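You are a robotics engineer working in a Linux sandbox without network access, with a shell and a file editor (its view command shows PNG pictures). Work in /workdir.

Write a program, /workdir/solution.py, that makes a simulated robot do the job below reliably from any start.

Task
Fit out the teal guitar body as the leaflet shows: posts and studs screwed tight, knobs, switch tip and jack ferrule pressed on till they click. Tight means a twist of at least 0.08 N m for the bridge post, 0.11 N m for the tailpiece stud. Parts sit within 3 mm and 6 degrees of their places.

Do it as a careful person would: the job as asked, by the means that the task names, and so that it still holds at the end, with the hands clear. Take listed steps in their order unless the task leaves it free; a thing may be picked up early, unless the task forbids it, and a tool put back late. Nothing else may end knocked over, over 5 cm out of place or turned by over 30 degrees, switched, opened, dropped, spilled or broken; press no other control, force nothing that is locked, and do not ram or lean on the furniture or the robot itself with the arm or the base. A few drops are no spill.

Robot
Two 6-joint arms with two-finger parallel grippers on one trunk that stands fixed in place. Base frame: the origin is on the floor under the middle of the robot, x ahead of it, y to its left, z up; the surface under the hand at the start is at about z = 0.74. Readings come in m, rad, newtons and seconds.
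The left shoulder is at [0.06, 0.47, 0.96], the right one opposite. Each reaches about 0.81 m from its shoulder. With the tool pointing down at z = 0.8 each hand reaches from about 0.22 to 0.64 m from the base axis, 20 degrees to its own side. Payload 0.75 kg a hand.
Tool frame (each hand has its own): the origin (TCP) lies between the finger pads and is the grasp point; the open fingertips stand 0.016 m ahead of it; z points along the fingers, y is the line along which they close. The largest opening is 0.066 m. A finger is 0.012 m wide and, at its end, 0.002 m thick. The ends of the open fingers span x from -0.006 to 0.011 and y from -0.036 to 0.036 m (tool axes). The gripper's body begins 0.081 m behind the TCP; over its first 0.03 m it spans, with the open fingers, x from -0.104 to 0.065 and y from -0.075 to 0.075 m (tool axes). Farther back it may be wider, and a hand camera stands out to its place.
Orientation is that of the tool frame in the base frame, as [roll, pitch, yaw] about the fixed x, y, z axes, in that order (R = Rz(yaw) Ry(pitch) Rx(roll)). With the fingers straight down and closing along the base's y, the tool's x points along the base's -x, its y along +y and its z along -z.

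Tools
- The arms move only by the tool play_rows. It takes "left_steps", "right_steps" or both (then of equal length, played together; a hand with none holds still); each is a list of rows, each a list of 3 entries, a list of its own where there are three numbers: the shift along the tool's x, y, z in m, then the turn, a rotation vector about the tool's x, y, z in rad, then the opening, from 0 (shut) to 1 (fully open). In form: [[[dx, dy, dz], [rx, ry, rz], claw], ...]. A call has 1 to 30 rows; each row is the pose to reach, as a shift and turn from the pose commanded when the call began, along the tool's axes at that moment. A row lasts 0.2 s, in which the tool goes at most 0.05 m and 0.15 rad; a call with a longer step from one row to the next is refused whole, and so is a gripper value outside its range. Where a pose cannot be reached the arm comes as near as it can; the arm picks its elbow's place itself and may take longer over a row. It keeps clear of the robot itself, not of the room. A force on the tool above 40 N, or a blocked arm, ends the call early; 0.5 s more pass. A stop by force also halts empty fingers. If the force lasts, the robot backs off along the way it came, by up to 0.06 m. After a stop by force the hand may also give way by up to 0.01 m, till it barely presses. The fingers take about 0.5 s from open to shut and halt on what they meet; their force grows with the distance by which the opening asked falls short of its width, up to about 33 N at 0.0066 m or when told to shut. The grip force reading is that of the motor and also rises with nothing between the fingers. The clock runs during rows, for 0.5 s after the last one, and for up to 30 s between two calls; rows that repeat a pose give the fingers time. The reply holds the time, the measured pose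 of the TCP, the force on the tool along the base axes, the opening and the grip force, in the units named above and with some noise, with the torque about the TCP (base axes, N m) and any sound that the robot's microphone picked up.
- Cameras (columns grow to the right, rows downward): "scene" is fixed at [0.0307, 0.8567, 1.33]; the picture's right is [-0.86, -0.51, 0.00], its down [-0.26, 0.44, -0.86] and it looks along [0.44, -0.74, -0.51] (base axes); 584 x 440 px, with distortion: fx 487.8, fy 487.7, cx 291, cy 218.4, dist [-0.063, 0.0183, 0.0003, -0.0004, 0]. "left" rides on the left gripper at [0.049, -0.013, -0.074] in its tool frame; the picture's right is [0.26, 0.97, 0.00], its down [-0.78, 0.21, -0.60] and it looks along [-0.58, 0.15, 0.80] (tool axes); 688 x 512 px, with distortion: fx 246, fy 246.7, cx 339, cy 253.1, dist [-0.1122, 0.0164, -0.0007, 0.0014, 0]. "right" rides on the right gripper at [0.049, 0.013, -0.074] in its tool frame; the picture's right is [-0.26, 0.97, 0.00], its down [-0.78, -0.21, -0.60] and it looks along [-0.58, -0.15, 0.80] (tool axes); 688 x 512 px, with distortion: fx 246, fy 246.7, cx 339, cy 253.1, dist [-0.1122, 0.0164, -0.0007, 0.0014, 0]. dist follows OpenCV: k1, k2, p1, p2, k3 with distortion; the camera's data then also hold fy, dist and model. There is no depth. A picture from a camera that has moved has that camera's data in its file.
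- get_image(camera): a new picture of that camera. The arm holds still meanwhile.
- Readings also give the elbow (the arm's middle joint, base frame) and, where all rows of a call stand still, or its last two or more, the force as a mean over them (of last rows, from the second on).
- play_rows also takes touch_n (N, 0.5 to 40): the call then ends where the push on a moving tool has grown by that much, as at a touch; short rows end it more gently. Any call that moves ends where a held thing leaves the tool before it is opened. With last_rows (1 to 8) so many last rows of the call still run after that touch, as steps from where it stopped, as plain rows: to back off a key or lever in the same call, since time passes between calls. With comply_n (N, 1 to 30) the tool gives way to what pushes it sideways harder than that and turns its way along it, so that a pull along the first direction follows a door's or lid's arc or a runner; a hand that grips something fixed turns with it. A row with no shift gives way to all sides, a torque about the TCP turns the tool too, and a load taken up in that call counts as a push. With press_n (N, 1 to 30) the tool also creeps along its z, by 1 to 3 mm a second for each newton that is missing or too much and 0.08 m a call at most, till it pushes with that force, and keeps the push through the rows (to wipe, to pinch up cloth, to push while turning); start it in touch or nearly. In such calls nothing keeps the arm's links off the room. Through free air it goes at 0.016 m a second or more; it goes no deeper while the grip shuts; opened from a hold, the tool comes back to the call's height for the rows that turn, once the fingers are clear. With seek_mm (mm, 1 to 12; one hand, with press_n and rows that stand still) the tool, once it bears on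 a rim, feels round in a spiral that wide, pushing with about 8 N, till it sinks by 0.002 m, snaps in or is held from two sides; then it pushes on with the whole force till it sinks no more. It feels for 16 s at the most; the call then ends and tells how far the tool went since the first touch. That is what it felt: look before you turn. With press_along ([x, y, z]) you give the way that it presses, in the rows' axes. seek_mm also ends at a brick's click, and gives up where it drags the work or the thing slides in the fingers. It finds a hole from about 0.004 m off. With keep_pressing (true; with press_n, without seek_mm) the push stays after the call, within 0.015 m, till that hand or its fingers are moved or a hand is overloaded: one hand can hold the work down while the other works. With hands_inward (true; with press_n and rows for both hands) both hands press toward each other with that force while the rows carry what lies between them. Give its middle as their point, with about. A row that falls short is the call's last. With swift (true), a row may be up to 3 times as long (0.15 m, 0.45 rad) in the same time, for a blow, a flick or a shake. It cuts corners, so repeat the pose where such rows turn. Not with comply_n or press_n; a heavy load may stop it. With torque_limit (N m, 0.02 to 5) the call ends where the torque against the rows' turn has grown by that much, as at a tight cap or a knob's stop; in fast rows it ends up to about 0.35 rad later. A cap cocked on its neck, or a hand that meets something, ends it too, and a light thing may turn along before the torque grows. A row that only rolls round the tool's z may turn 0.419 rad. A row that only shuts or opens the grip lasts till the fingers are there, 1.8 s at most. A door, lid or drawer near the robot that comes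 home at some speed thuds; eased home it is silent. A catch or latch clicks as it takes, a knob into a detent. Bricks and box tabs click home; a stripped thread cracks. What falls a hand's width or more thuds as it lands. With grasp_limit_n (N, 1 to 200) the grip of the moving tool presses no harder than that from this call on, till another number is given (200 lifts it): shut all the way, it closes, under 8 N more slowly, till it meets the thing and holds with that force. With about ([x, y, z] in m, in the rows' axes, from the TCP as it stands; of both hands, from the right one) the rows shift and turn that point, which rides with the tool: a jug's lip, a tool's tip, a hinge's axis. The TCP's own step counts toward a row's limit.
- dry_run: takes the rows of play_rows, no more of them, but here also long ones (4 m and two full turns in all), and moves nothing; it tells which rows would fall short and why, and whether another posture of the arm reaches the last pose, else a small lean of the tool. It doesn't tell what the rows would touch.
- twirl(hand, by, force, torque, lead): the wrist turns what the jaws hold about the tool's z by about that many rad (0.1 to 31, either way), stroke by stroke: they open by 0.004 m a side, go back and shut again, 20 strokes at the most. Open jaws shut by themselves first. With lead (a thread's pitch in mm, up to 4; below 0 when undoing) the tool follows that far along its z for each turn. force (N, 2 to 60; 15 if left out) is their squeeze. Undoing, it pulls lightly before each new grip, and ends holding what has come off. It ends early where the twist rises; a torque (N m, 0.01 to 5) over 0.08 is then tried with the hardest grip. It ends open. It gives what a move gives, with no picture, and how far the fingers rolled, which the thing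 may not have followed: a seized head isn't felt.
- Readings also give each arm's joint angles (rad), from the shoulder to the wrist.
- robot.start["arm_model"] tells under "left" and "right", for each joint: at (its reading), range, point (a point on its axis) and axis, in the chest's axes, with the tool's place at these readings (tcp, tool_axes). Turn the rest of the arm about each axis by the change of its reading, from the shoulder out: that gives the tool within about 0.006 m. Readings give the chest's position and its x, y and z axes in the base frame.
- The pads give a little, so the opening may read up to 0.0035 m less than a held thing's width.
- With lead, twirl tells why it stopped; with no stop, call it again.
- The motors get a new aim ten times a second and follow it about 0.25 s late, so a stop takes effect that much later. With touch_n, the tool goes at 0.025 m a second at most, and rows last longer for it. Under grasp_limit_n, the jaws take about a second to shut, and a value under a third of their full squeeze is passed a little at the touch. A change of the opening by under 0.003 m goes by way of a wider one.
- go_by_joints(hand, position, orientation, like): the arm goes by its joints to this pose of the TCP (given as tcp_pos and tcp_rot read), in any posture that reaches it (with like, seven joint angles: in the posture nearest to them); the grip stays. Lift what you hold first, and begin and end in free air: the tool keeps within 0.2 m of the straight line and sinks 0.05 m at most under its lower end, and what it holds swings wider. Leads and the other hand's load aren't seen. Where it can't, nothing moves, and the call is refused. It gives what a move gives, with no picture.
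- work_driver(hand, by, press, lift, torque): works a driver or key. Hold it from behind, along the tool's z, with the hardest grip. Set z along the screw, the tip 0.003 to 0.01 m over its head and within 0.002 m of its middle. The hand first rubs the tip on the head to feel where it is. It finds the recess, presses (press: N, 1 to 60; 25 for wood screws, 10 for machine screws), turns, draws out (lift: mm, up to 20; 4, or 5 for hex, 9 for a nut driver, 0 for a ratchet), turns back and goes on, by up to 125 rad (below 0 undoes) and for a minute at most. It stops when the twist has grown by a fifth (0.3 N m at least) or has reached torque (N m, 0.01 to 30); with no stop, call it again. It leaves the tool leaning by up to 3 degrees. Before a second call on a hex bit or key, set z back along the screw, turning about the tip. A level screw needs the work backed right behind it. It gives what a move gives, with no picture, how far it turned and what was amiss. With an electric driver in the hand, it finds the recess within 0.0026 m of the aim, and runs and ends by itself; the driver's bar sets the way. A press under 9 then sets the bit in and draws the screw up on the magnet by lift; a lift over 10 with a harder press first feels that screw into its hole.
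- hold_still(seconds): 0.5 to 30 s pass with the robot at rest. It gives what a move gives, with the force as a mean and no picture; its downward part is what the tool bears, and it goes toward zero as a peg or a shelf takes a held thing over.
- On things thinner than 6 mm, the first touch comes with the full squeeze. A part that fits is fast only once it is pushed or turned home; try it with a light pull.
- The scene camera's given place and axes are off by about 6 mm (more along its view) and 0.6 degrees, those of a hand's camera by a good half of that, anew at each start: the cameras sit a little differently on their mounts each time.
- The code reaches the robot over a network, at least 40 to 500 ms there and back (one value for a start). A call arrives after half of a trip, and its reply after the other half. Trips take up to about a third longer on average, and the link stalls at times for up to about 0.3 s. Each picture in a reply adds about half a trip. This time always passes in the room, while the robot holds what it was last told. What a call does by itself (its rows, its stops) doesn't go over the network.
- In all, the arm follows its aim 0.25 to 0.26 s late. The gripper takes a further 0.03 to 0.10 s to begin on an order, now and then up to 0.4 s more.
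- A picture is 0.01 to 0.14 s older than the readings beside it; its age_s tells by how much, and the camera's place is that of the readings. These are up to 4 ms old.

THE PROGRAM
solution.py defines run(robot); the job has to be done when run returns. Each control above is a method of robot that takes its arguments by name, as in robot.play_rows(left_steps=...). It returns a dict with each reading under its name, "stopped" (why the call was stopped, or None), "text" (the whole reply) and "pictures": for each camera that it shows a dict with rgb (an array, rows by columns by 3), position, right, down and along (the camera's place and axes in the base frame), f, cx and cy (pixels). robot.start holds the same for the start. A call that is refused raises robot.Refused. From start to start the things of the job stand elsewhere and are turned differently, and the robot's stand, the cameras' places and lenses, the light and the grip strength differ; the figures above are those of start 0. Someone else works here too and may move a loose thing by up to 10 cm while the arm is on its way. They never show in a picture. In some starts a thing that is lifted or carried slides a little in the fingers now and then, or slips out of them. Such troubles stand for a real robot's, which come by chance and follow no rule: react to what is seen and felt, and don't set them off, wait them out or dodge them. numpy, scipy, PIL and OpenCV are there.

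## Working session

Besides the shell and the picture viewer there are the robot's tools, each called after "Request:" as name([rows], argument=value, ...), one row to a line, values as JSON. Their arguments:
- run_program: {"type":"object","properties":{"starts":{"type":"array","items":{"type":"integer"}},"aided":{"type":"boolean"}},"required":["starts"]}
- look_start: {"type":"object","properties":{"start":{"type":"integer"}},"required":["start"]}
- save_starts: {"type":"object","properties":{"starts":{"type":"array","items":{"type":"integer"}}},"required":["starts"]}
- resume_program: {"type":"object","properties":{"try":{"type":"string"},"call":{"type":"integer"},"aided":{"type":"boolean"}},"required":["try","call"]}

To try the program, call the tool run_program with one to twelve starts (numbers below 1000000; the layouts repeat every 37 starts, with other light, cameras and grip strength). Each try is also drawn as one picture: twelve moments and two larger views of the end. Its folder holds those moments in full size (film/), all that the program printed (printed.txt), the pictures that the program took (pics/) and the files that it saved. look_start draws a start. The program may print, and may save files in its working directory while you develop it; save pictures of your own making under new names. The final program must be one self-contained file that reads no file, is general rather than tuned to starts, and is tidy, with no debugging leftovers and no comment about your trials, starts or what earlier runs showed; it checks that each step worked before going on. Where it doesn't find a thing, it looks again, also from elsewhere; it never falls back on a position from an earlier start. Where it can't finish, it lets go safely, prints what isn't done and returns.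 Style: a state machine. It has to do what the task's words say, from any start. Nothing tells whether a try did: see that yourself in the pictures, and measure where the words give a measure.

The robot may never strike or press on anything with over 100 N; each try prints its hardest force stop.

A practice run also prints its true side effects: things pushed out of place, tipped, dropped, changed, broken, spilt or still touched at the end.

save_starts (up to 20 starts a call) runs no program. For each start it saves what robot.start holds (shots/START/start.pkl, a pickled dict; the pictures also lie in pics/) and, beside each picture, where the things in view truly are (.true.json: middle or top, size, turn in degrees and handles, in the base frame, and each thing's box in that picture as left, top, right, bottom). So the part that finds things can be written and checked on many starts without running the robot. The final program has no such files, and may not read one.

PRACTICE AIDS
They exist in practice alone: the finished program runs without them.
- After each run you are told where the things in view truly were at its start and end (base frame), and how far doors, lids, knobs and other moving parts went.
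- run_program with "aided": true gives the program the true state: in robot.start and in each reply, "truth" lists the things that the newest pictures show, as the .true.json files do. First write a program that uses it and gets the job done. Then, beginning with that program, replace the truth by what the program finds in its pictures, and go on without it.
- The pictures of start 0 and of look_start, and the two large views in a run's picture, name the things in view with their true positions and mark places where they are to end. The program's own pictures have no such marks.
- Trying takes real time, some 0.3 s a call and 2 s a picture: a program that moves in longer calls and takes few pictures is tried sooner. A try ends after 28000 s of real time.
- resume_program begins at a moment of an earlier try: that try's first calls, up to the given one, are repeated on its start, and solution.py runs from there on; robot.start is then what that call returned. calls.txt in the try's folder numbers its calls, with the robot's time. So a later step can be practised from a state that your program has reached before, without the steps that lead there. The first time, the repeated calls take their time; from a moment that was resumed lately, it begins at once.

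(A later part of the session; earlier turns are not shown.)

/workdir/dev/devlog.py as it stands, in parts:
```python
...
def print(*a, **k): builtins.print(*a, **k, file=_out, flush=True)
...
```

```bash
cd /workdir; sed -n 1,560p solution.py
```

```text
"""Fits out the guitar body in the order of its leaflet.

Everything is placed by sight: wire-frame models of the fingers, the body and the parts are fitted
to the edges in the hand cameras' pictures. The body doubles as the calibration target of the arms.
Poses are 4 x 4 matrices in metres; the models' own measures are given in millimetres.
"""
from collections import Counter
from copy import copy
from dataclasses import dataclass, field, replace
from enum import Enum, auto
from functools import cached_property
from itertools import product

import cv2
import numpy as np
from scipy.fft import fft2, ifft2
from scipy.interpolate import CubicSpline
from scipy.ndimage import gaussian_filter, gaussian_filter1d, maximum_filter1d
from scipy.spatial.transform import Rotation

MM = 1e-3
UP = np.array([0.0, 0.0, 1.0])
norm = np.linalg.norm


# ---------------------------------------------------------------- poses

def rot_x(angle):
    c, s = np.cos(angle), np.sin(angle)
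    return np.array([[1, 0, 0], [0, c, -s], [0, s, c]])


def rot_y(angle):
    c, s = np.cos(angle), np.sin(angle)
    return np.array([[c, 0, s], [0, 1, 0], [-s, 0, c]])


def rot_z(angle):
    c, s = np.cos(angle), np.sin(angle)
    return np.array([[c, -s, 0], [s, c, 0], [0, 0, 1]])


def rot(vector):
    return cv2.Rodrigues(np.array(vector, float))[0]


def rot_vector(matrix):
    return Rotation.from_matrix(matrix).as_rotvec()


def frame(position=(0, 0, 0), axes=np.eye(3)):
    pose = np.eye(4)
    pose[:3, :3], pose[:3, 3] = axes, position
    return pose


def inverse(pose):
    return frame(-pose[:3, :3].T @ pose[:3, 3], pose[:3, :3].T)


def apply(pose, points):
    return points @ pose[:3, :3].T + pose[:3, 3]


def spun(angle):
    return frame(axes=rot_z(angle))


def shifted(pose, shift):
    return frame(pose[:3, 3] + shift, pose[:3, :3])


def twisted(pose, twist, pivot=None):
    """The pose shifted by twist[:3] and turned by twist[3:] about the pivot, along the outer axes."""
    pivot = pose[:3, 3] if pivot is None else pivot
    turn = rot(twist[3:])
    return frame(turn @ (pose[:3, 3] - pivot) + pivot + twist[:3], turn @ pose[:3, :3])


def twist_between(first, second):
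    return np.r_[second[:3, 3] - first[:3, 3], rot_vector(second[:3, :3] @ first[:3, :3].T)]


def wrapped(angle, period=2 * np.pi):
    return (angle + period / 2) % period - period / 2


def yaw_of(pose):
    return np.arctan2(pose[1, 0], pose[0, 0])


def tilt_of(pose):
    return np.arccos(np.clip(pose[2, 2], -1, 1))


def lean_of(tools):
    return np.arccos(np.clip(-tools[..., 2, 2], -1, 1))


def apart(first, second):
    """The level distance between two poses."""
    return norm(first[:2, 3] - second[:2, 3])


def around(radius, count=16):
    angles = np.arange(count) * 2 * np.pi / count
    return radius * np.c_[np.cos(angles), np.sin(angles), 0 * angles]


# ---------------------------------------------------------------- kinematics

class Linkage:
    """One arm's six joints: waist, shoulder, elbow, forearm roll, wrist pitch, wrist roll."""

    TOOL = np.array([[0.0, 0, 1], [0, 1, 0], [-1, 0, 0]])
    UPPER, BEND, FORE, HAND = 0.30594, 0.1961, 0.3, 0.19973

    def __init__(self, shoulder):
        self.shoulder = np.array(shoulder, float)

    def chain(self, q):
        """The tool's pose, a point on each joint's axis, and the axes."""
        waist = rot_z(q[0])
        elbow = self.shoulder + waist @ rot_y(q[1] + self.BEND)[:, 2] * self.UPPER
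        fore = waist @ rot_y(q[1] + q[2] - np.pi / 2)
        wrist = elbow + fore[:, 0] * self.FORE
        hand = fore @ rot_x(q[3]) @ rot_y(q[4])
        tool = frame(wrist + hand[:, 0] * self.HAND, hand @ rot_x(q[5]) @ self.TOOL)
        points = np.array([self.shoulder, self.shoulder, elbow, wrist, wrist, wrist])
        return tool, points, np.array([UP, waist[:, 1], waist[:, 1], fore[:, 0], hand[:, 1], hand[:, 0]])

    def tool(self, q):
        return self.chain(q)[0]

    def jacobian(self, q):
        tool, points, axes = self.chain(q)
        return np.r_[np.cross(axes, tool[:3, 3] - points).T, axes.T]

    def wrist(self, pose):
        """The way from the shoulder to the wrist."""
        return pose[..., :3, 3] - pose[..., :3, 2] * self.HAND - self.shoulder

    def stretch(self, pose):
        return norm(self.wrist(pose), axis=-1)

    def joints(self, pose):
        """The joint angles for a pose or an array of poses."""
        wrist, stretch = self.wrist(pose), self.stretch(pose)
        upper, fore, span = self.UPPER, self.FORE, np.clip(stretch, 0.02, self.UPPER + self.FORE - 1e-5)
        waist = np.arctan2(wrist[..., 1], wrist[..., 0])
        shoulder = (np.arccos(wrist[..., 2] / stretch) - self.BEND
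                    - np.arccos((upper ** 2 + span ** 2 - fore ** 2) / (2 * upper * span)))
        elbow = np.pi + self.BEND - np.arccos((upper ** 2 + fore ** 2 - span ** 2) / (2 * upper * fore))
        dip = shoulder + elbow - np.pi / 2
        ahead = np.stack([np.cos(waist) * np.cos(dip), np.sin(waist) * np.cos(dip), -np.sin(dip)], -1)
        across = np.stack([-np.sin(waist), np.cos(waist), 0 * waist], -1)
        m = np.stack([ahead, across, np.cross(ahead, across)], -2) @ pose[..., :3, :3] @ self.TOOL.T
        return np.stack([waist, shoulder, elbow, np.arctan2(m[..., 1, 0], -m[..., 2, 0]),
                         np.arccos(np.clip(m[..., 0, 0], -1, 1)), np.arctan2(m[..., 0, 1], m[..., 0, 2])], -1)


# ---------------------------------------------------------------- pictures and edges

# A picture's channels are brightness, red against green, and yellow against blue. An edge may name
# the change of colour that is met on crossing it to its left (into a counter-clockwise loop).
CHANNELS = np.array([[1 / 3, 1 / 3, 1 / 3], [1, -1, 0], [0.5, 0.5, -1]], np.float32)
ANY, DARKER, BRIGHTER = np.zeros(3), np.array([-1.0, 0, 0]), np.array([1.0, 0, 0])
TEALER = np.array([-0.3, -0.8, -0.52])


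class Shot:
    """A picture with its lens, the place of its camera and the pixels that the fingers leave free."""

    def __init__(self, picture):
        self.rgb = np.ascontiguousarray(picture["rgb"], np.uint8)
        self.image = self.rgb.astype(np.float32) @ CHANNELS.T
        self.focal = np.array([picture["f"], picture.get("fy", picture["f"])], float)
        self.centre = np.array([picture["cx"], picture["cy"]], float)
        self.lens = np.array(picture.get("dist", np.zeros(5)), float)
        self.free = np.pad(np.ones(np.subtract(self.rgb.shape[:2], 6), np.uint8), 3)
        self.camera = np.eye(4)

    def without(self, clouds, border=3):
        """A copy in which the pixels behind some convex clouds of points count as hidden."""
        shot = copy(self)
        shot.free = self.free.copy()
        for points in clouds:
            hull = cv2.convexHull(np.clip(self.project(points), -3000, 3000).round().astype(np.int32))
            cv2.fillConvexPoly(shot.free, hull, 0)
            cv2.polylines(shot.free, [hull], True, 0, 2 * border)
        return shot

    def pixels(self, local):
        """Projects points that are given in the camera's frame."""
        depth = np.maximum(local[..., 2], MM)
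        x, y = local[..., 0] / depth, local[..., 1] / depth
        r = np.minimum(x * x + y * y, 6)
        k1, k2, p1, p2, k3 = self.lens
        gain = 1 + r * (k1 + r * (k2 + r * k3))
        u, v = np.clip(x, -3, 3), np.clip(y, -3, 3)
        return np.stack([x * gain + 2 * p1 * u * v + p2 * (r + 2 * u * u),
                         y * gain + p1 * (r + 2 * v * v) + 2 * p2 * u * v], -1) * self.focal + self.centre

    def project(self, points):
        return self.pixels((points - self.camera[:3, 3]) @ self.camera[:3, :3])

    def shows(self, pixels):
        return sample(self.free, pixels, cv2.INTER_NEAREST) > 0

    def contour(self, points, tangents):
        """Pixels of edge points, their unit normals, and the length in pixels that each stands for."""
        pixels = self.project(points)
        along = (self.project(points + 0.1 * tangents) - pixels) * 10
        length = norm(along, axis=-1) + 1e-9
        return pixels, np.stack([along[..., 1], -along[..., 0]], -1) / length[..., None], length

    def find_edges(self, pixels, normals, changes, reach):
        """For each pixel the offset along its normal to the likeliest edge, and that edge's strength."""
        offsets = np.arange(-reach - 2, reach + 2.01, 0.5)
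        across = pixels[:, None] + normals[:, None] * offsets[:, None]
        along = np.c_[-normals[:, 1], normals[:, 0]][:, None]
        profile = sum(sample(self.image, across + k * along, cv2.INTER_CUBIC) for k in (-1, 0, 1)) / 3
        slope = 2 * gaussian_filter1d(profile, 1.2, axis=1, order=1)
        signed = np.maximum((slope * changes[:, None]).sum(2), 0)
        strength = np.where(changes.any(1)[:, None], signed, norm(slope, axis=2))
        before, here, after = strength[:, :-2], strength[:, 1:-1], strength[:, 2:]
        offsets = offsets[1:-1]
        nearness = np.exp(-0.8 * (offsets / reach) ** 2) * (abs(offsets) <= reach)
        score = np.sqrt(here) * (here >= before) * (here > after) * nearness
        best = np.arange(len(pixels)), score.argmax(1)
        a, b, c = before[best], here[best], after[best]
        fraction = np.clip(0.5 * (a - c) / (a - 2 * b + c - 1e-6), -0.5, 0.5)
        return offsets[best[1]] + 0.5 * fraction, b * (score[best] > 0)


def sample(image, pixels, method=cv2.INTER_LINEAR):
    """The image's values at an array of pixel positions."""
    flat = np.clip(pixels.reshape(-1, 2), -9, 2000).astype(np.float32)
    padded = np.pad(flat, ((0, 256 - len(flat) % 256), (0, 0))).reshape(-1, 256, 2)
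    values = cv2.remap(image, padded, None, method, borderMode=cv2.BORDER_REPLICATE)
    return values.reshape(-1, *image.shape[2:])[:len(flat)].reshape(*pixels.shape[:-1], *image.shape[2:])


class Shape:
    """A rigid thing as edges and upright solids.

    A row of the edge table holds a point, its tangent (as long as the spacing), a colour change and a weight.
    """

    RAY_STEPS = np.array([0.8, 1.6, 2.6, 4, 5.5, 7, 9, 11, 13.5, 16, 19, 23, 28, 34, 42]) * MM

    def __init__(self, spacing=1.5):
        self.spacing, self.lowest = spacing, -np.inf
        self.table = np.zeros((0, 10))
        self.cones, self.boxes = [], []
        self.corners = np.zeros((0, 3))

    @staticmethod
    def rows(points, tangents, weight, change=ANY):
        count = len(points)
        return np.c_[points * MM, np.broadcast_to(tangents * MM, (count, 3)),
                     np.tile(change, (count, 1)), np.full(count, float(weight))][:count * (weight > 0)]

    def line_rows(self, start, end, weight, change=ANY):
        start, end = np.array(start, float), np.array(end, float)
        count = max(2, round(norm(end - start) / self.spacing))
        shares = (np.arange(count)[:, None] + 0.8) / (count + 0.6)
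        return self.rows(start + shares * (end - start), (end - start) / count, weight, change)

    def line(self, start, end, weight=1.0, change=ANY):
        self.table = np.r_[self.table, self.line_rows(start, end, weight, change)]
        return self

    def loop(self, corners, z, weight=1.0, change=ANY):
        for start, end in zip(corners, np.roll(corners, -1, 0)):
            self.line((*start, z), (*end, z), weight, change)
        return self

    def circle(self, radius, z, at=(0, 0), weight=1.0, change=ANY):
        count = max(12, round(2 * np.pi * radius / min(self.spacing, 2)))
        angles = np.arange(count) * 2 * np.pi / count
        ring = radius * np.c_[np.cos(angles), np.sin(angles), 0 * angles]
        tangents = np.cross(UP, ring) * 2 * np.pi / count
        self.table = np.r_[self.table, self.rows(ring + (*at, z), tangents, weight, change)]
        self.corners = np.r_[self.corners, (ring + (*at, z)) * MM]
        return self

    def cone(self, radii, heights, at=(0, 0), weights=(1, 1, 1)):
        """The weights are those of the lower rim, the sides and the upper rim."""
        radii = np.broadcast_to(radii, 2)
        self.cones.append((*at, *radii, *heights, weights[1]))
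        return self.circle(radii[0], heights[0], at, weights[0]).circle(radii[1], heights[1], at, weights[2])

    def box(self, size, heights, at=(0, 0), weights=(1, 1, 1)):
        corners = rectangle(size, at)
        self.boxes.append((*at, size[0] / 2, size[1] / 2, *heights))
        for corner in corners:
            self.line((*corner, heights[0]), (*corner, heights[1]), weights[1])
            self.corners = np.r_[self.corners, np.array([(*corner, z) for z in heights]) * MM]
        return self.loop(corners, heights[0], weights[0]).loop(corners, heights[1], weights[2])

    def above(self, z):
        """A copy without the edges below a height."""
        shape = copy(self)
        shape.lowest = z * MM
        return shape

    def evened(self):
        """A copy in which the lower edges count as much as the upper ones, for a part that lies anyhow."""
        shape = copy(self)
        shape.table = np.c_[self.table[:, :9], np.where(self.table[:, 9] > 0.15, np.ceil(self.table[:, 9]), 0.2)]
        shape.cones = [(*cone[:6], np.ceil(cone[6])) for cone in self.cones]
        return shape

    def solids(self, pose):
        """The corners of each convex piece."""
        ring = np.array([(np.cos(angle), np.sin(angle), 0) for angle in np.arange(12) * np.pi / 6])
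        for cx, cy, r0, r1, z0, z1, _ in self.cones:
            yield apply(pose, np.r_[r0 * ring + (cx, cy, z0), r1 * ring + (cx, cy, z1)] * MM)
        for cx, cy, hx, hy, z0, z1 in self.boxes:
            yield apply(pose, np.array(list(product((cx - hx, cx + hx), (cy - hy, cy + hy), (z0, z1)))) * MM)

    def holds(self, points, margin=-0.15):
        """Whether points lie in the solid, grown by a margin in mm."""
        x, y, z = np.moveaxis(points / MM, -1, 0)
        inside = np.zeros(x.shape, bool)
        for cx, cy, r0, r1, z0, z1, _ in self.cones:
            radius = r0 + (r1 - r0) * (z - z0) / (z1 - z0) + margin
            inside |= (z > z0 - margin) & (z < z1 + margin) & (np.hypot(x - cx, y - cy) < radius)
        for cx, cy, hx, hy, z0, z1 in self.boxes:
            inside |= ((z > z0 - margin) & (z < z1 + margin)
                       & (abs(x - cx) < hx + margin) & (abs(y - cy) < hy + margin))
        return inside

    def hides(self, points, eye, margin=-0.15):
        towards = (eye - points) / norm(eye - points, axis=1, keepdims=True)
        return self.holds(points[:, None] + towards[:, None] * self.RAY_STEPS[:, None], margin).any(1)

    def outlines(self, eye):
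        """The sides of the cones as they appear from the eye."""
        rows = []
        for cx, cy, r0, r1, z0, z1, weight in self.cones:
            ex, ey, ez = eye / MM - (cx, cy, z0)
            cosine = (r0 + (r1 - r0) * ez / (z1 - z0)) / (np.hypot(ex, ey) + 1e-6)
            for side in (-1, 1) if abs(cosine) < 1 and weight else ():
                angle = np.arctan2(ey, ex) + side * np.arccos(cosine)
                c, s = np.cos(angle), np.sin(angle)
                rows.append(self.line_rows((cx + r0 * c, cy + r0 * s, z0), (cx + r1 * c, cy + r1 * s, z1), weight))
        return rows

    def edges(self, eye):
        table = np.concatenate([self.table] + self.outlines(eye))
        return table[~self.hides(table[:, :3], eye) & (table[:, 2] > self.lowest)]


def rectangle(size, at=(0, 0)):
    return np.array([[1, 1], [-1, 1], [-1, -1], [1, -1]]) * np.divide(size, 2) + at


@dataclass
class Fit:
    pose: np.ndarray
    support: float = 0.0        # the share of the model's visible edges that the picture confirms
    length: float = 0.0         # the length of those visible edges in pixels
    information: np.ndarray = field(default_factory=lambda: np.zeros((6, 6)))

    @property
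    def evidence(self):
        """How far the support stands out from chance."""
        return (self.support - 0.25) * np.sqrt(self.length)


def visible_edges(shot, shape, pose):
    """Points, pixels, normals, colour changes and weights of the edges that the shot should show."""
    table = shape.edges(apply(inverse(pose), shot.camera[:3, 3]))
    points = apply(pose, table[:, :3])
    pixels, normals, length = shot.contour(points, table[:, 3:6] @ pose[:3, :3].T)
    keep = shot.shows(pixels)
    cells = np.unique(pixels // 3 @ (1, 4096), return_inverse=True)[1]
    crowding = np.maximum(1, np.bincount(cells, np.minimum(length, 2))[cells] / 4.5)
    weights = table[:, 9] * np.minimum(length, 6) / crowding / 4
    return points[keep], pixels[keep], normals[keep], table[keep, 6:9], weights[keep]


def fit_shape(shots, shape, pose, prior, reaches=(5, 3, 2, 1.5), pivot=None):
    """Moves the shape onto the edges in the shots. The prior is the information about its first pose."""
    pivot = pose[:3, 3] if pivot is None else pivot
    twist, result = np.zeros(6), Fit(pose)
    for reach in reaches:
        now, rows = twisted(pose, twist, pivot), []
        for shot in shots:
            points, pixels, normals, changes, weights = visible_edges(shot, shape, now)
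            if weights.sum() > 0.5:
                offsets, strength = shot.find_edges(pixels, normals, changes, reach)
                moved = shot.project(points[:, None] + np.eye(3) * 1e-5) - pixels[:, None]
                slope = (moved * normals[:, None]).sum(2) / 1e-5
                rows.append(np.c_[slope, np.cross(points - pivot - twist[:3], slope), offsets, weights, strength])
        if not rows:
            return Fit(pose)
        rows = np.concatenate(rows)
        slopes, offsets, weights = rows[:, :6], rows[:, 6], rows[:, 7]
        clear = rows[:, 8] ** 3 / (rows[:, 8] ** 3 + 5 ** 3)
        step, spread = np.zeros(6), 0.3 * reach
        for width in (4 * spread, 2 * spread, spread, spread):
            trust = weights * clear / (1 + ((offsets - slopes @ step) / width) ** 2) ** 1.5
            information = (slopes.T * trust) @ slopes / spread ** 2
            step = np.linalg.solve(information + prior, (slopes.T * trust) @ offsets / spread ** 2 - prior @ twist)
        twist = twist + step
        confirmed = clear * np.exp(-((offsets - slopes @ step) / 0.9) ** 2)
        result = Fit(twisted(pose, twist, pivot), confirmed @ weights / weights.sum(), 4 * weights.sum(), information)
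    return result


def search_shape(shots, shape, pose, prior, enough, tries=12, pivot=None):
    """Fits from the given pose and, until the support is enough, from others that the prior allows."""
    best, dice = Fit(pose), np.random.default_rng(0)
    scatter = dice.multivariate_normal(np.zeros(6), np.linalg.inv(prior), tries)
    for twist in np.r_[np.zeros((1, 6)), scatter]:
        fit = fit_shape(shots, shape, twisted(pose, twist, pivot), prior, (6, 4, 2.5, 1.5, 1.5), pivot)
        if fit.support > best.support + 0.02:
            best = fit
        if best.support > enough:
            break
    return best


def looseness(shifts_mm, turns_deg, axes=np.eye(3)):
    """The information matrix of a pose that is uncertain by so much along and about the axes."""
    both = np.kron(np.eye(2), axes)
    spread = np.r_[np.broadcast_to(shifts_mm, 3) * MM, np.radians(np.broadcast_to(turns_deg, 3))]
    return both @ np.diag(1 / np.maximum(spread, 1e-6) ** 2) @ both.T


# ---------------------------------------------------------------- the fingers

FINGERTIP, FINGER_OFFSET, FULL_GAP = 16 * MM, 3.6 * MM, 66 * MM
# Convex pieces of the finger on the +y side, in mm from its pad's tip line.
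FINGER_PIECES = [np.array(piece, float) for piece in (
    [(4.9, -0.2, 16), (-4.9, -0.2, 16), (4.9, 1.9, 16), (-4.9, 1.9, 16), (-29.5, 6.7, -52), (-28, 7, -57),
     (18.5, 4.3, -38), (15.6, 26, -38), (-20, 26, -52)],
    [(x, y, z) for y in (4.5, 25.5) for x, z in ((18.5, -37.5), (22.8, -41), (24.3, -46), (23, -52), (18, -57))],
    [(x, y, z) for x in (-17, 18.5) for y in (6.5, 26) for z in (-55, -72)])]


def finger_shape(gap):
    shape, pad = Shape(spacing=2.5), np.array([FINGER_OFFSET, gap / 2, 0]) / MM
    for start, end in (((4.87, -0.17, 16), (-4.87, -0.17, 16)), ((-4.87, -0.17, 16), (-23.2, 4.96, -34.4)),
                       ((11.6, 17.1, -18.2), (4.87, 1.9, 16))):
        shape.line(pad + start, pad + end, change=DARKER)
        shape.line((pad + end) * (1, -1, 1), (pad + start) * (1, -1, 1), change=DARKER)
    return shape


def without_hand(shot, tool, gap):
    shares = np.linspace(0, 1, 9)[:, None, None, None]
    pieces = [apply(tool, (piece * MM + (FINGER_OFFSET, gap / 2, 0)) * (1, side, 1))
              for side in (1, -1) for piece in FINGER_PIECES]
    shot = shot.without([(shares * piece[:, None] + (1 - shares) * piece).reshape(-1, 3) for piece in pieces], 2)
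    shot.free[int(0.88 * len(shot.free)):] = 0
    return shot


# ---------------------------------------------------------------- the guitar body

# The body's frame: the origin lies on its face between the bridge posts, x points to the neck.
TABLE = 0.74
FACE = TABLE + 45 * MM
POST_HOLES = [(0, 37), (0, -37)]
STUD_HOLES = [(-48, 41), (-48, -41)]
JACK_HOLE = (-134, -50)
VOLUME_POTS = [(-7, -90), (-37, -130)]
TONE_POTS = [(-80, -85), (-98, -125)]
GUARD_PINS = [(50, -70), (160, -75)]
SWITCH = (188, 84)
CAVITIES = [(53, 0), (138, 0)]
POCKETS = [rectangle((39.4, 71.3), at) for at in CAVITIES] + [rectangle((66, 54), (209, 0))]
POCKET_DEPTH = 15
BODY_OUTLINE = np.array([
    (245.7, 39.6), (235.7, 41.9), (224.7, 45.7), (223.4, 54.6), (231.0, 64.2), (249.8, 75.3), (269.2, 83.6),
    (272.7, 96.0), (266.5, 107.4), (249.3, 117.1), (224.9, 123.1), (199.9, 123.9), (169.8, 117.6), (139.0, 106.5),
    (119.7, 98.4), (103.0, 96.2), (85.6, 98.8), (61.0, 110.8), (30.2, 128.4), (-0.1, 142.8), (-40.0, 152.1),
    (-80.0, 146.0), (-111.2, 128.3), (-136.0, 97.6), (-153.1, 58.4), (-162.3, 15.2), (-165.0, -25.1),
    (-161.4, -65.7), (-148.8, -104.3), (-126.8, -134.9), (-95.6, -153.5), (-50.1, -162.5), (-9.5, -156.7),
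    (26.2, -141.0), (57.1, -120.2), (76.1, -109.5), (97.0, -104.6), (119.6, -107.7), (149.7, -115.0),
    (185.0, -123.1), (214.9, -123.2), (238.7, -117.1), (251.7, -107.1), (254.3, -90.0), (232.8, -77.7),
    (212.2, -65.8), (204.2, -52.6), (207.4, -43.9), (225.0, -40.8), (244.9, -39.0)])


class BodyShape(Shape):
    ROUNDING = 3.9

    def __init__(self):
        super().__init__(spacing=3)
        way = np.r_[0, np.cumsum(norm(np.diff(BODY_OUTLINE, axis=0), axis=1))]
        curve, steps = CubicSpline(way, BODY_OUTLINE), np.arange(0, way[-1], 5.0)
        self.rim, self.rim_tangents = np.c_[curve(steps), 0 * steps], np.c_[5 * curve(steps, 1), 0 * steps]
        for at in POST_HOLES + STUD_HOLES:
            self.circle(6.7, 0.2, at).circle(4, 0.2, at, change=DARKER)
        self.circle(8.75, 0.2, JACK_HOLE).circle(6, 0.2, JACK_HOLE, change=DARKER)
        self.loop(POCKETS[0], 0).loop(POCKETS[1], 0)
        for start, end in zip(POCKETS[2], POCKETS[2][1:]):
            self.line((*start, 0), (*end, 0))
        angles = np.radians(np.arange(30, 360, 60))
        for at in VOLUME_POTS + TONE_POTS:
            self.loop(6.2 * np.c_[np.cos(angles), np.sin(angles)] + at, 2.35, 0.7)
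            self.cone(2.85, (2.35, 11), at, (0.5, 1, 0.5))
        for at in GUARD_PINS:
            self.cone(2.4, (0, 5.9), at, (0.5, 1, 0.5))
        squares = (POCKETS + [rectangle((14, 14), at) for at in POST_HOLES + STUD_HOLES + [JACK_HOLE]]
                   + [rectangle((6, 6), at) for at in self.rim[:, :2]])
        self.hollows = [np.c_[square, np.zeros(4)] * MM for square in squares]
        self.walls = [np.array([(*corner, z) for corner in side for z in (0, -POCKET_DEPTH)]) * MM
                      for pocket in POCKETS for side in zip(pocket, np.roll(pocket, 1, 0))]
        self.cone(5.8, (0, 3.9), SWITCH, (0.3, 0, 1)).cone(2, (3.9, 14.5), SWITCH, (0, 1, 0))

    def outlines(self, eye):
        """Adds the far part of the rounded rim, where it stands against the table."""
        outward = np.cross(self.rim_tangents, UP) / norm(self.rim_tangents, axis=1, keepdims=True)
        sight = eye / MM - self.rim
        view = np.c_[(sight * outward).sum(1), sight[:, 2] + self.ROUNDING]
        view /= norm(view, axis=1, keepdims=True)
        points = self.rim + self.ROUNDING * (outward * (view[:, 1:] - 1) - UP * (view[:, :1] + 1))
        far = view[:, 0] < -0.02
        return super().outlines(eye) + [self.rows(points[far], self.rim_tangents[far], 0.3, TEALER)]


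def depth_in_body(points):
    """How far points of the body's frame lie inside its outline, in mm."""
    outline = BODY_OUTLINE.astype(np.float32)
    return np.array([cv2.pointPolygonTest(outline, (x / MM, y / MM), True) for x, y, _ in points])


def cover(maps, points, signs, pose):
    """The level pose, searched widely around the given one, at which the maps best match the points' signs."""
    for step, count in ((16 * MM, 14), (6 * MM, 3), (2 * MM, 3)):
        steps = np.arange(-count, count + 1) * step
        shifts = np.array([(x, y, 0) for x in steps for y in steps])[:, None]
        turned = [pose @ spun(3 * turn) for turn in steps if abs(turn) < 0.1]
        scores = np.array([sum(sample(values, shot.project(apply(each, points) + shifts)) @ signs
                               for shot, values in maps) for each in turned])
        turn, shift = np.unravel_index(scores.argmax(), scores.shape)
        pose = shifted(turned[turn], shifts[shift, 0])
    return pose


def cover_teal(shot, pose):
    grid = np.array([(x, y, 0) for x in range(-210, 330, 12) for y in range(-210, 210, 12)]) * MM
    depth = depth_in_body(grid)
    keep = (depth > -40) & ~((abs(grid[:, 1]) < 50 * MM) & (grid[:, 0] > 28 * MM))
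    teal = np.where((shot.image[..., 1] < -8) & (shot.image[..., 2] < 0), 1, -1).astype(np.float32) * shot.free
    return cover([(shot, teal)], grid[keep], np.sign(depth[keep]), pose)


def on_leaflet(across, up):
    """A point of the leaning leaflet, from the middle of its lower edge."""
    return np.array([0.5 * up, across, 2 + 0.866 * up]) * MM


def find_leaflet(shots, body):
    """Lays the white margin of the leaflet onto the shots."""
```

```bash
cd /workdir; cp solution.py dev/old/final_029.py; python3 -c "import solution; print('ok')"; python3 -m pyflakes solution.py 2>&1 | head; df -h /workdir | tail -1; tail -150 solution.py
```

```text
ok
python3.13: No module named pyflakes
/dev/vda        252G  7.8G   74G  10% /
        """Sets the part down for a new grip. One that can't be held upright is left to topple."""
        load, part = self.load, self.part
        load.line_up(5, 2)
        for height in (-0.7, -1.7, -3):
            load.sink(height)
            if load.height() < 0.7:
                break
        height = load.height()
        load.let_go()
        part.pose = shifted(part.pose, -UP * height * MM)
        return State.PLAN if tilt_of(part.pose) < 0.1 else self.miss_part()

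    def insert(self):
        load, step = self.load, self.step
        self.insertions, self.arm.clicked = self.insertions + 1, False
        load.line_up(step.entry + 5, step.entry + 2)
        if step.fixing is Fixing.LAID:
            for _ in range(8):
                load.sink(-0.5, 0.5)
                entered = load.off_centre() < 0.5 + 0.1 * self.insertions
                if entered:
                    break
                load.offset -= 0.6 * load.error() * (1, 1, 0, 0, 0, 1)
        else:
            bottom = max(step.thread.start if step.thread else step.home, load.overhang())
            slack = {Fixing.SCREWED: -0.28 * bottom, Fixing.GUIDED: 2.5, Fixing.PRESSED: 4.5}[step.fixing]
            patience = 0.7 + 0.3 * self.insertions
            entered = (load.feel_in(step.entry, max(step.entry - 2.2 / patience ** 2, bottom + 0.7))
                       and load.work_down(bottom, slack * patience))
        if not entered:
            self.note_mishap()
        if not entered and not load.lost():
            self.arm.rise((step.entry + 12 - load.height()) * MM, 6 * MM)
            return State.CARRY
        return State.PRESS if step.fixing is Fixing.PRESSED and not load.lost() else self.leave_in_seat()

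    def leave_in_seat(self):
        step = self.step
        self.load.let_go(bearing=0.5 * (step.fixing is Fixing.PRESSED))
        self.part.pose = self.bench.body @ step.seat(step.thread and step.thread.start)
        self.part.fast = step.fixing is Fixing.PRESSED and self.arm.clicked
        return State.VERIFY

    def press(self):
        """Presses the part on as it is held, no harder than the fingers can bear. It may click before it is home."""
        for push in (6, 9, 12):
            if not self.arm.clicked or self.load.height() > self.step.home + push / 12:
                self.load.sink(self.load.height() - 0.5, push)
        return self.leave_in_seat()

    def push_home(self):
        """Presses on the part's top with the shut fingertips till it clicks."""
        step, seat = self.step, self.bench.body @ self.step.seat()
        arm, tool = self.bench.reach(apply(seat, step.kind.height * UP))
        self.use(arm)
        self.load = load = Load(self.bench, arm, self.part, frame(PAD_END) @ inverse(tool) @ seat)
        load.target, arm.clicked = step.seat(0), self.part.fast
        arm.grip(0)
        load.hover(step.home + 14, self.bench.relief(), hand_points(0), 10 * MM)
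        load.line_up(step.home + 8, step.home + 5)
        for push in (2, 7, 12, 18, 24):
            if not arm.clicked or push < 15:
                load.sink(min(load.height(), step.home) - 0.5, push)
        arm.rise(30 * MM)
        self.part.fast = arm.clicked
        return State.VERIFY

    def reach_screw(self):
        self.load = screw = Screw(self.bench, self.part)
        self.use(screw.arm)
        screw.arm.opening = screw.opening + 8 * MM      # a loose screw may lean in its bushing
        screw.hover(screw.level + 24, self.bench.relief(), hand_points(screw.arm.opening), 16 * MM)
        self.bench.look(screw.arm)
        return State.RUN_DOWN

    def run_down(self):
        """One stroke with a light grip: long and brisk while the screw is surely far from home."""
        screw = self.load
        if screw.near_home() or self.fastenings > 1:
            resisted = screw.stroke(1.7, Screw.STEADY, 21, 0.07)
        else:
            resisted = screw.stroke(screw.angle_left - 3.2, Screw.BRISK, 13, 0.07)
        if not screw.gripped():
            return self.leave_screw()
        return State.TIGHTEN if resisted or screw.overdue() else State.RUN_DOWN

    def tighten(self):
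        """One slow stroke with a hard grip, which stalls where the screw resists with more than its due twist."""
        screw, due = self.load, self.step.thread.torque
        stalled = screw.stroke(0.6, Screw.SLOW, 300 * due, due + 0.045 - 0.008 * screw.balks)
        self.part.fast = screw.gripped() and screw.tight()
        if self.part.fast or not screw.gripped():
            return self.leave_screw()
        return State.TIGHTEN if stalled else State.RUN_DOWN

    def leave_screw(self):
        self.arm.grip(self.arm.gap + 4 * MM, grasp_limit_n=200)
        self.arm.rise(30 * MM)
        if self.part.fast:
            self.part.pose = self.bench.body @ self.step.seat()
        return State.VERIFY

    def verify(self):
        """Looks whether the part sits in its place, if need be from three sides."""
        arm, bench, part, step, kind = self.arm, self.bench, self.part, self.step, self.step.kind
        arm.grip(kind.grips[0].width * MM + 26 * MM)
        bench.calibration.loosen_body(1 * MM)
        shots = [bench.look(arm)]
        for turn in (-1.2, 1.2, None):
            fit = bench.examine(shots, part)
            standing = step.standing(inverse(bench.body) @ fit.pose)
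            if fit.support > (0.72 if turn else 0.55) * kind.support and standing < step.leeway:
                return self.fasten(bench.gauge(shots, step) if step.thread else standing)
            if turn:
                shots.append(self.view_of(part.middle, 0.06, turn))
        part.step, part.fast = None, False
        self.note_mishap()
        if fit.support < 0.95 * kind.support:
            return self.miss_part()
        part.pose = tidied(kind, fit.pose)
        return State.PLAN

    def fasten(self, standing):
        """Goes on from a part that sits in its seat, so many mm over its home."""
        part, step = self.part, self.step
        newly, part.step, self.fastenings = part.step is None, step, self.fastenings + 1
        part.fast = part.fast or step.fixing in (Fixing.LAID, Fixing.GUIDED)
        seen = self.bench.body @ step.seat(step.home + standing)
        if step.thread and (seen - part.pose)[2, 3] > 2 * MM:
            part.pose, part.fast = seen, False
        proud = newly and step.fixing is Fixing.PRESSED and standing > 3
        if part.fast and not proud or newly and step.thread:
            return State.NEXT_STEP
        if self.fastenings > self.MOST_FASTENINGS:
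            print(f"The {step.kind.name} is in its place but could not be made fast.")
            return State.WITHDRAW
        return State.REACH_SCREW if step.thread else State.PUSH_HOME

    def withdraw(self):
        """Lowers what the hand may still hold till it rests, lets go and gets clear."""
        arm = self.arm
        if arm.opening < MM and arm.gap > 3 * MM:
            arm.slide(shifted(arm.command, UP * (TABLE - arm.pose[2, 3])), step=5 * MM, touch_n=5)
            arm.grip(arm.gap + SPARE)
        self.park(arm)
        return State.END


def run(robot):
    Job(robot).run()
```

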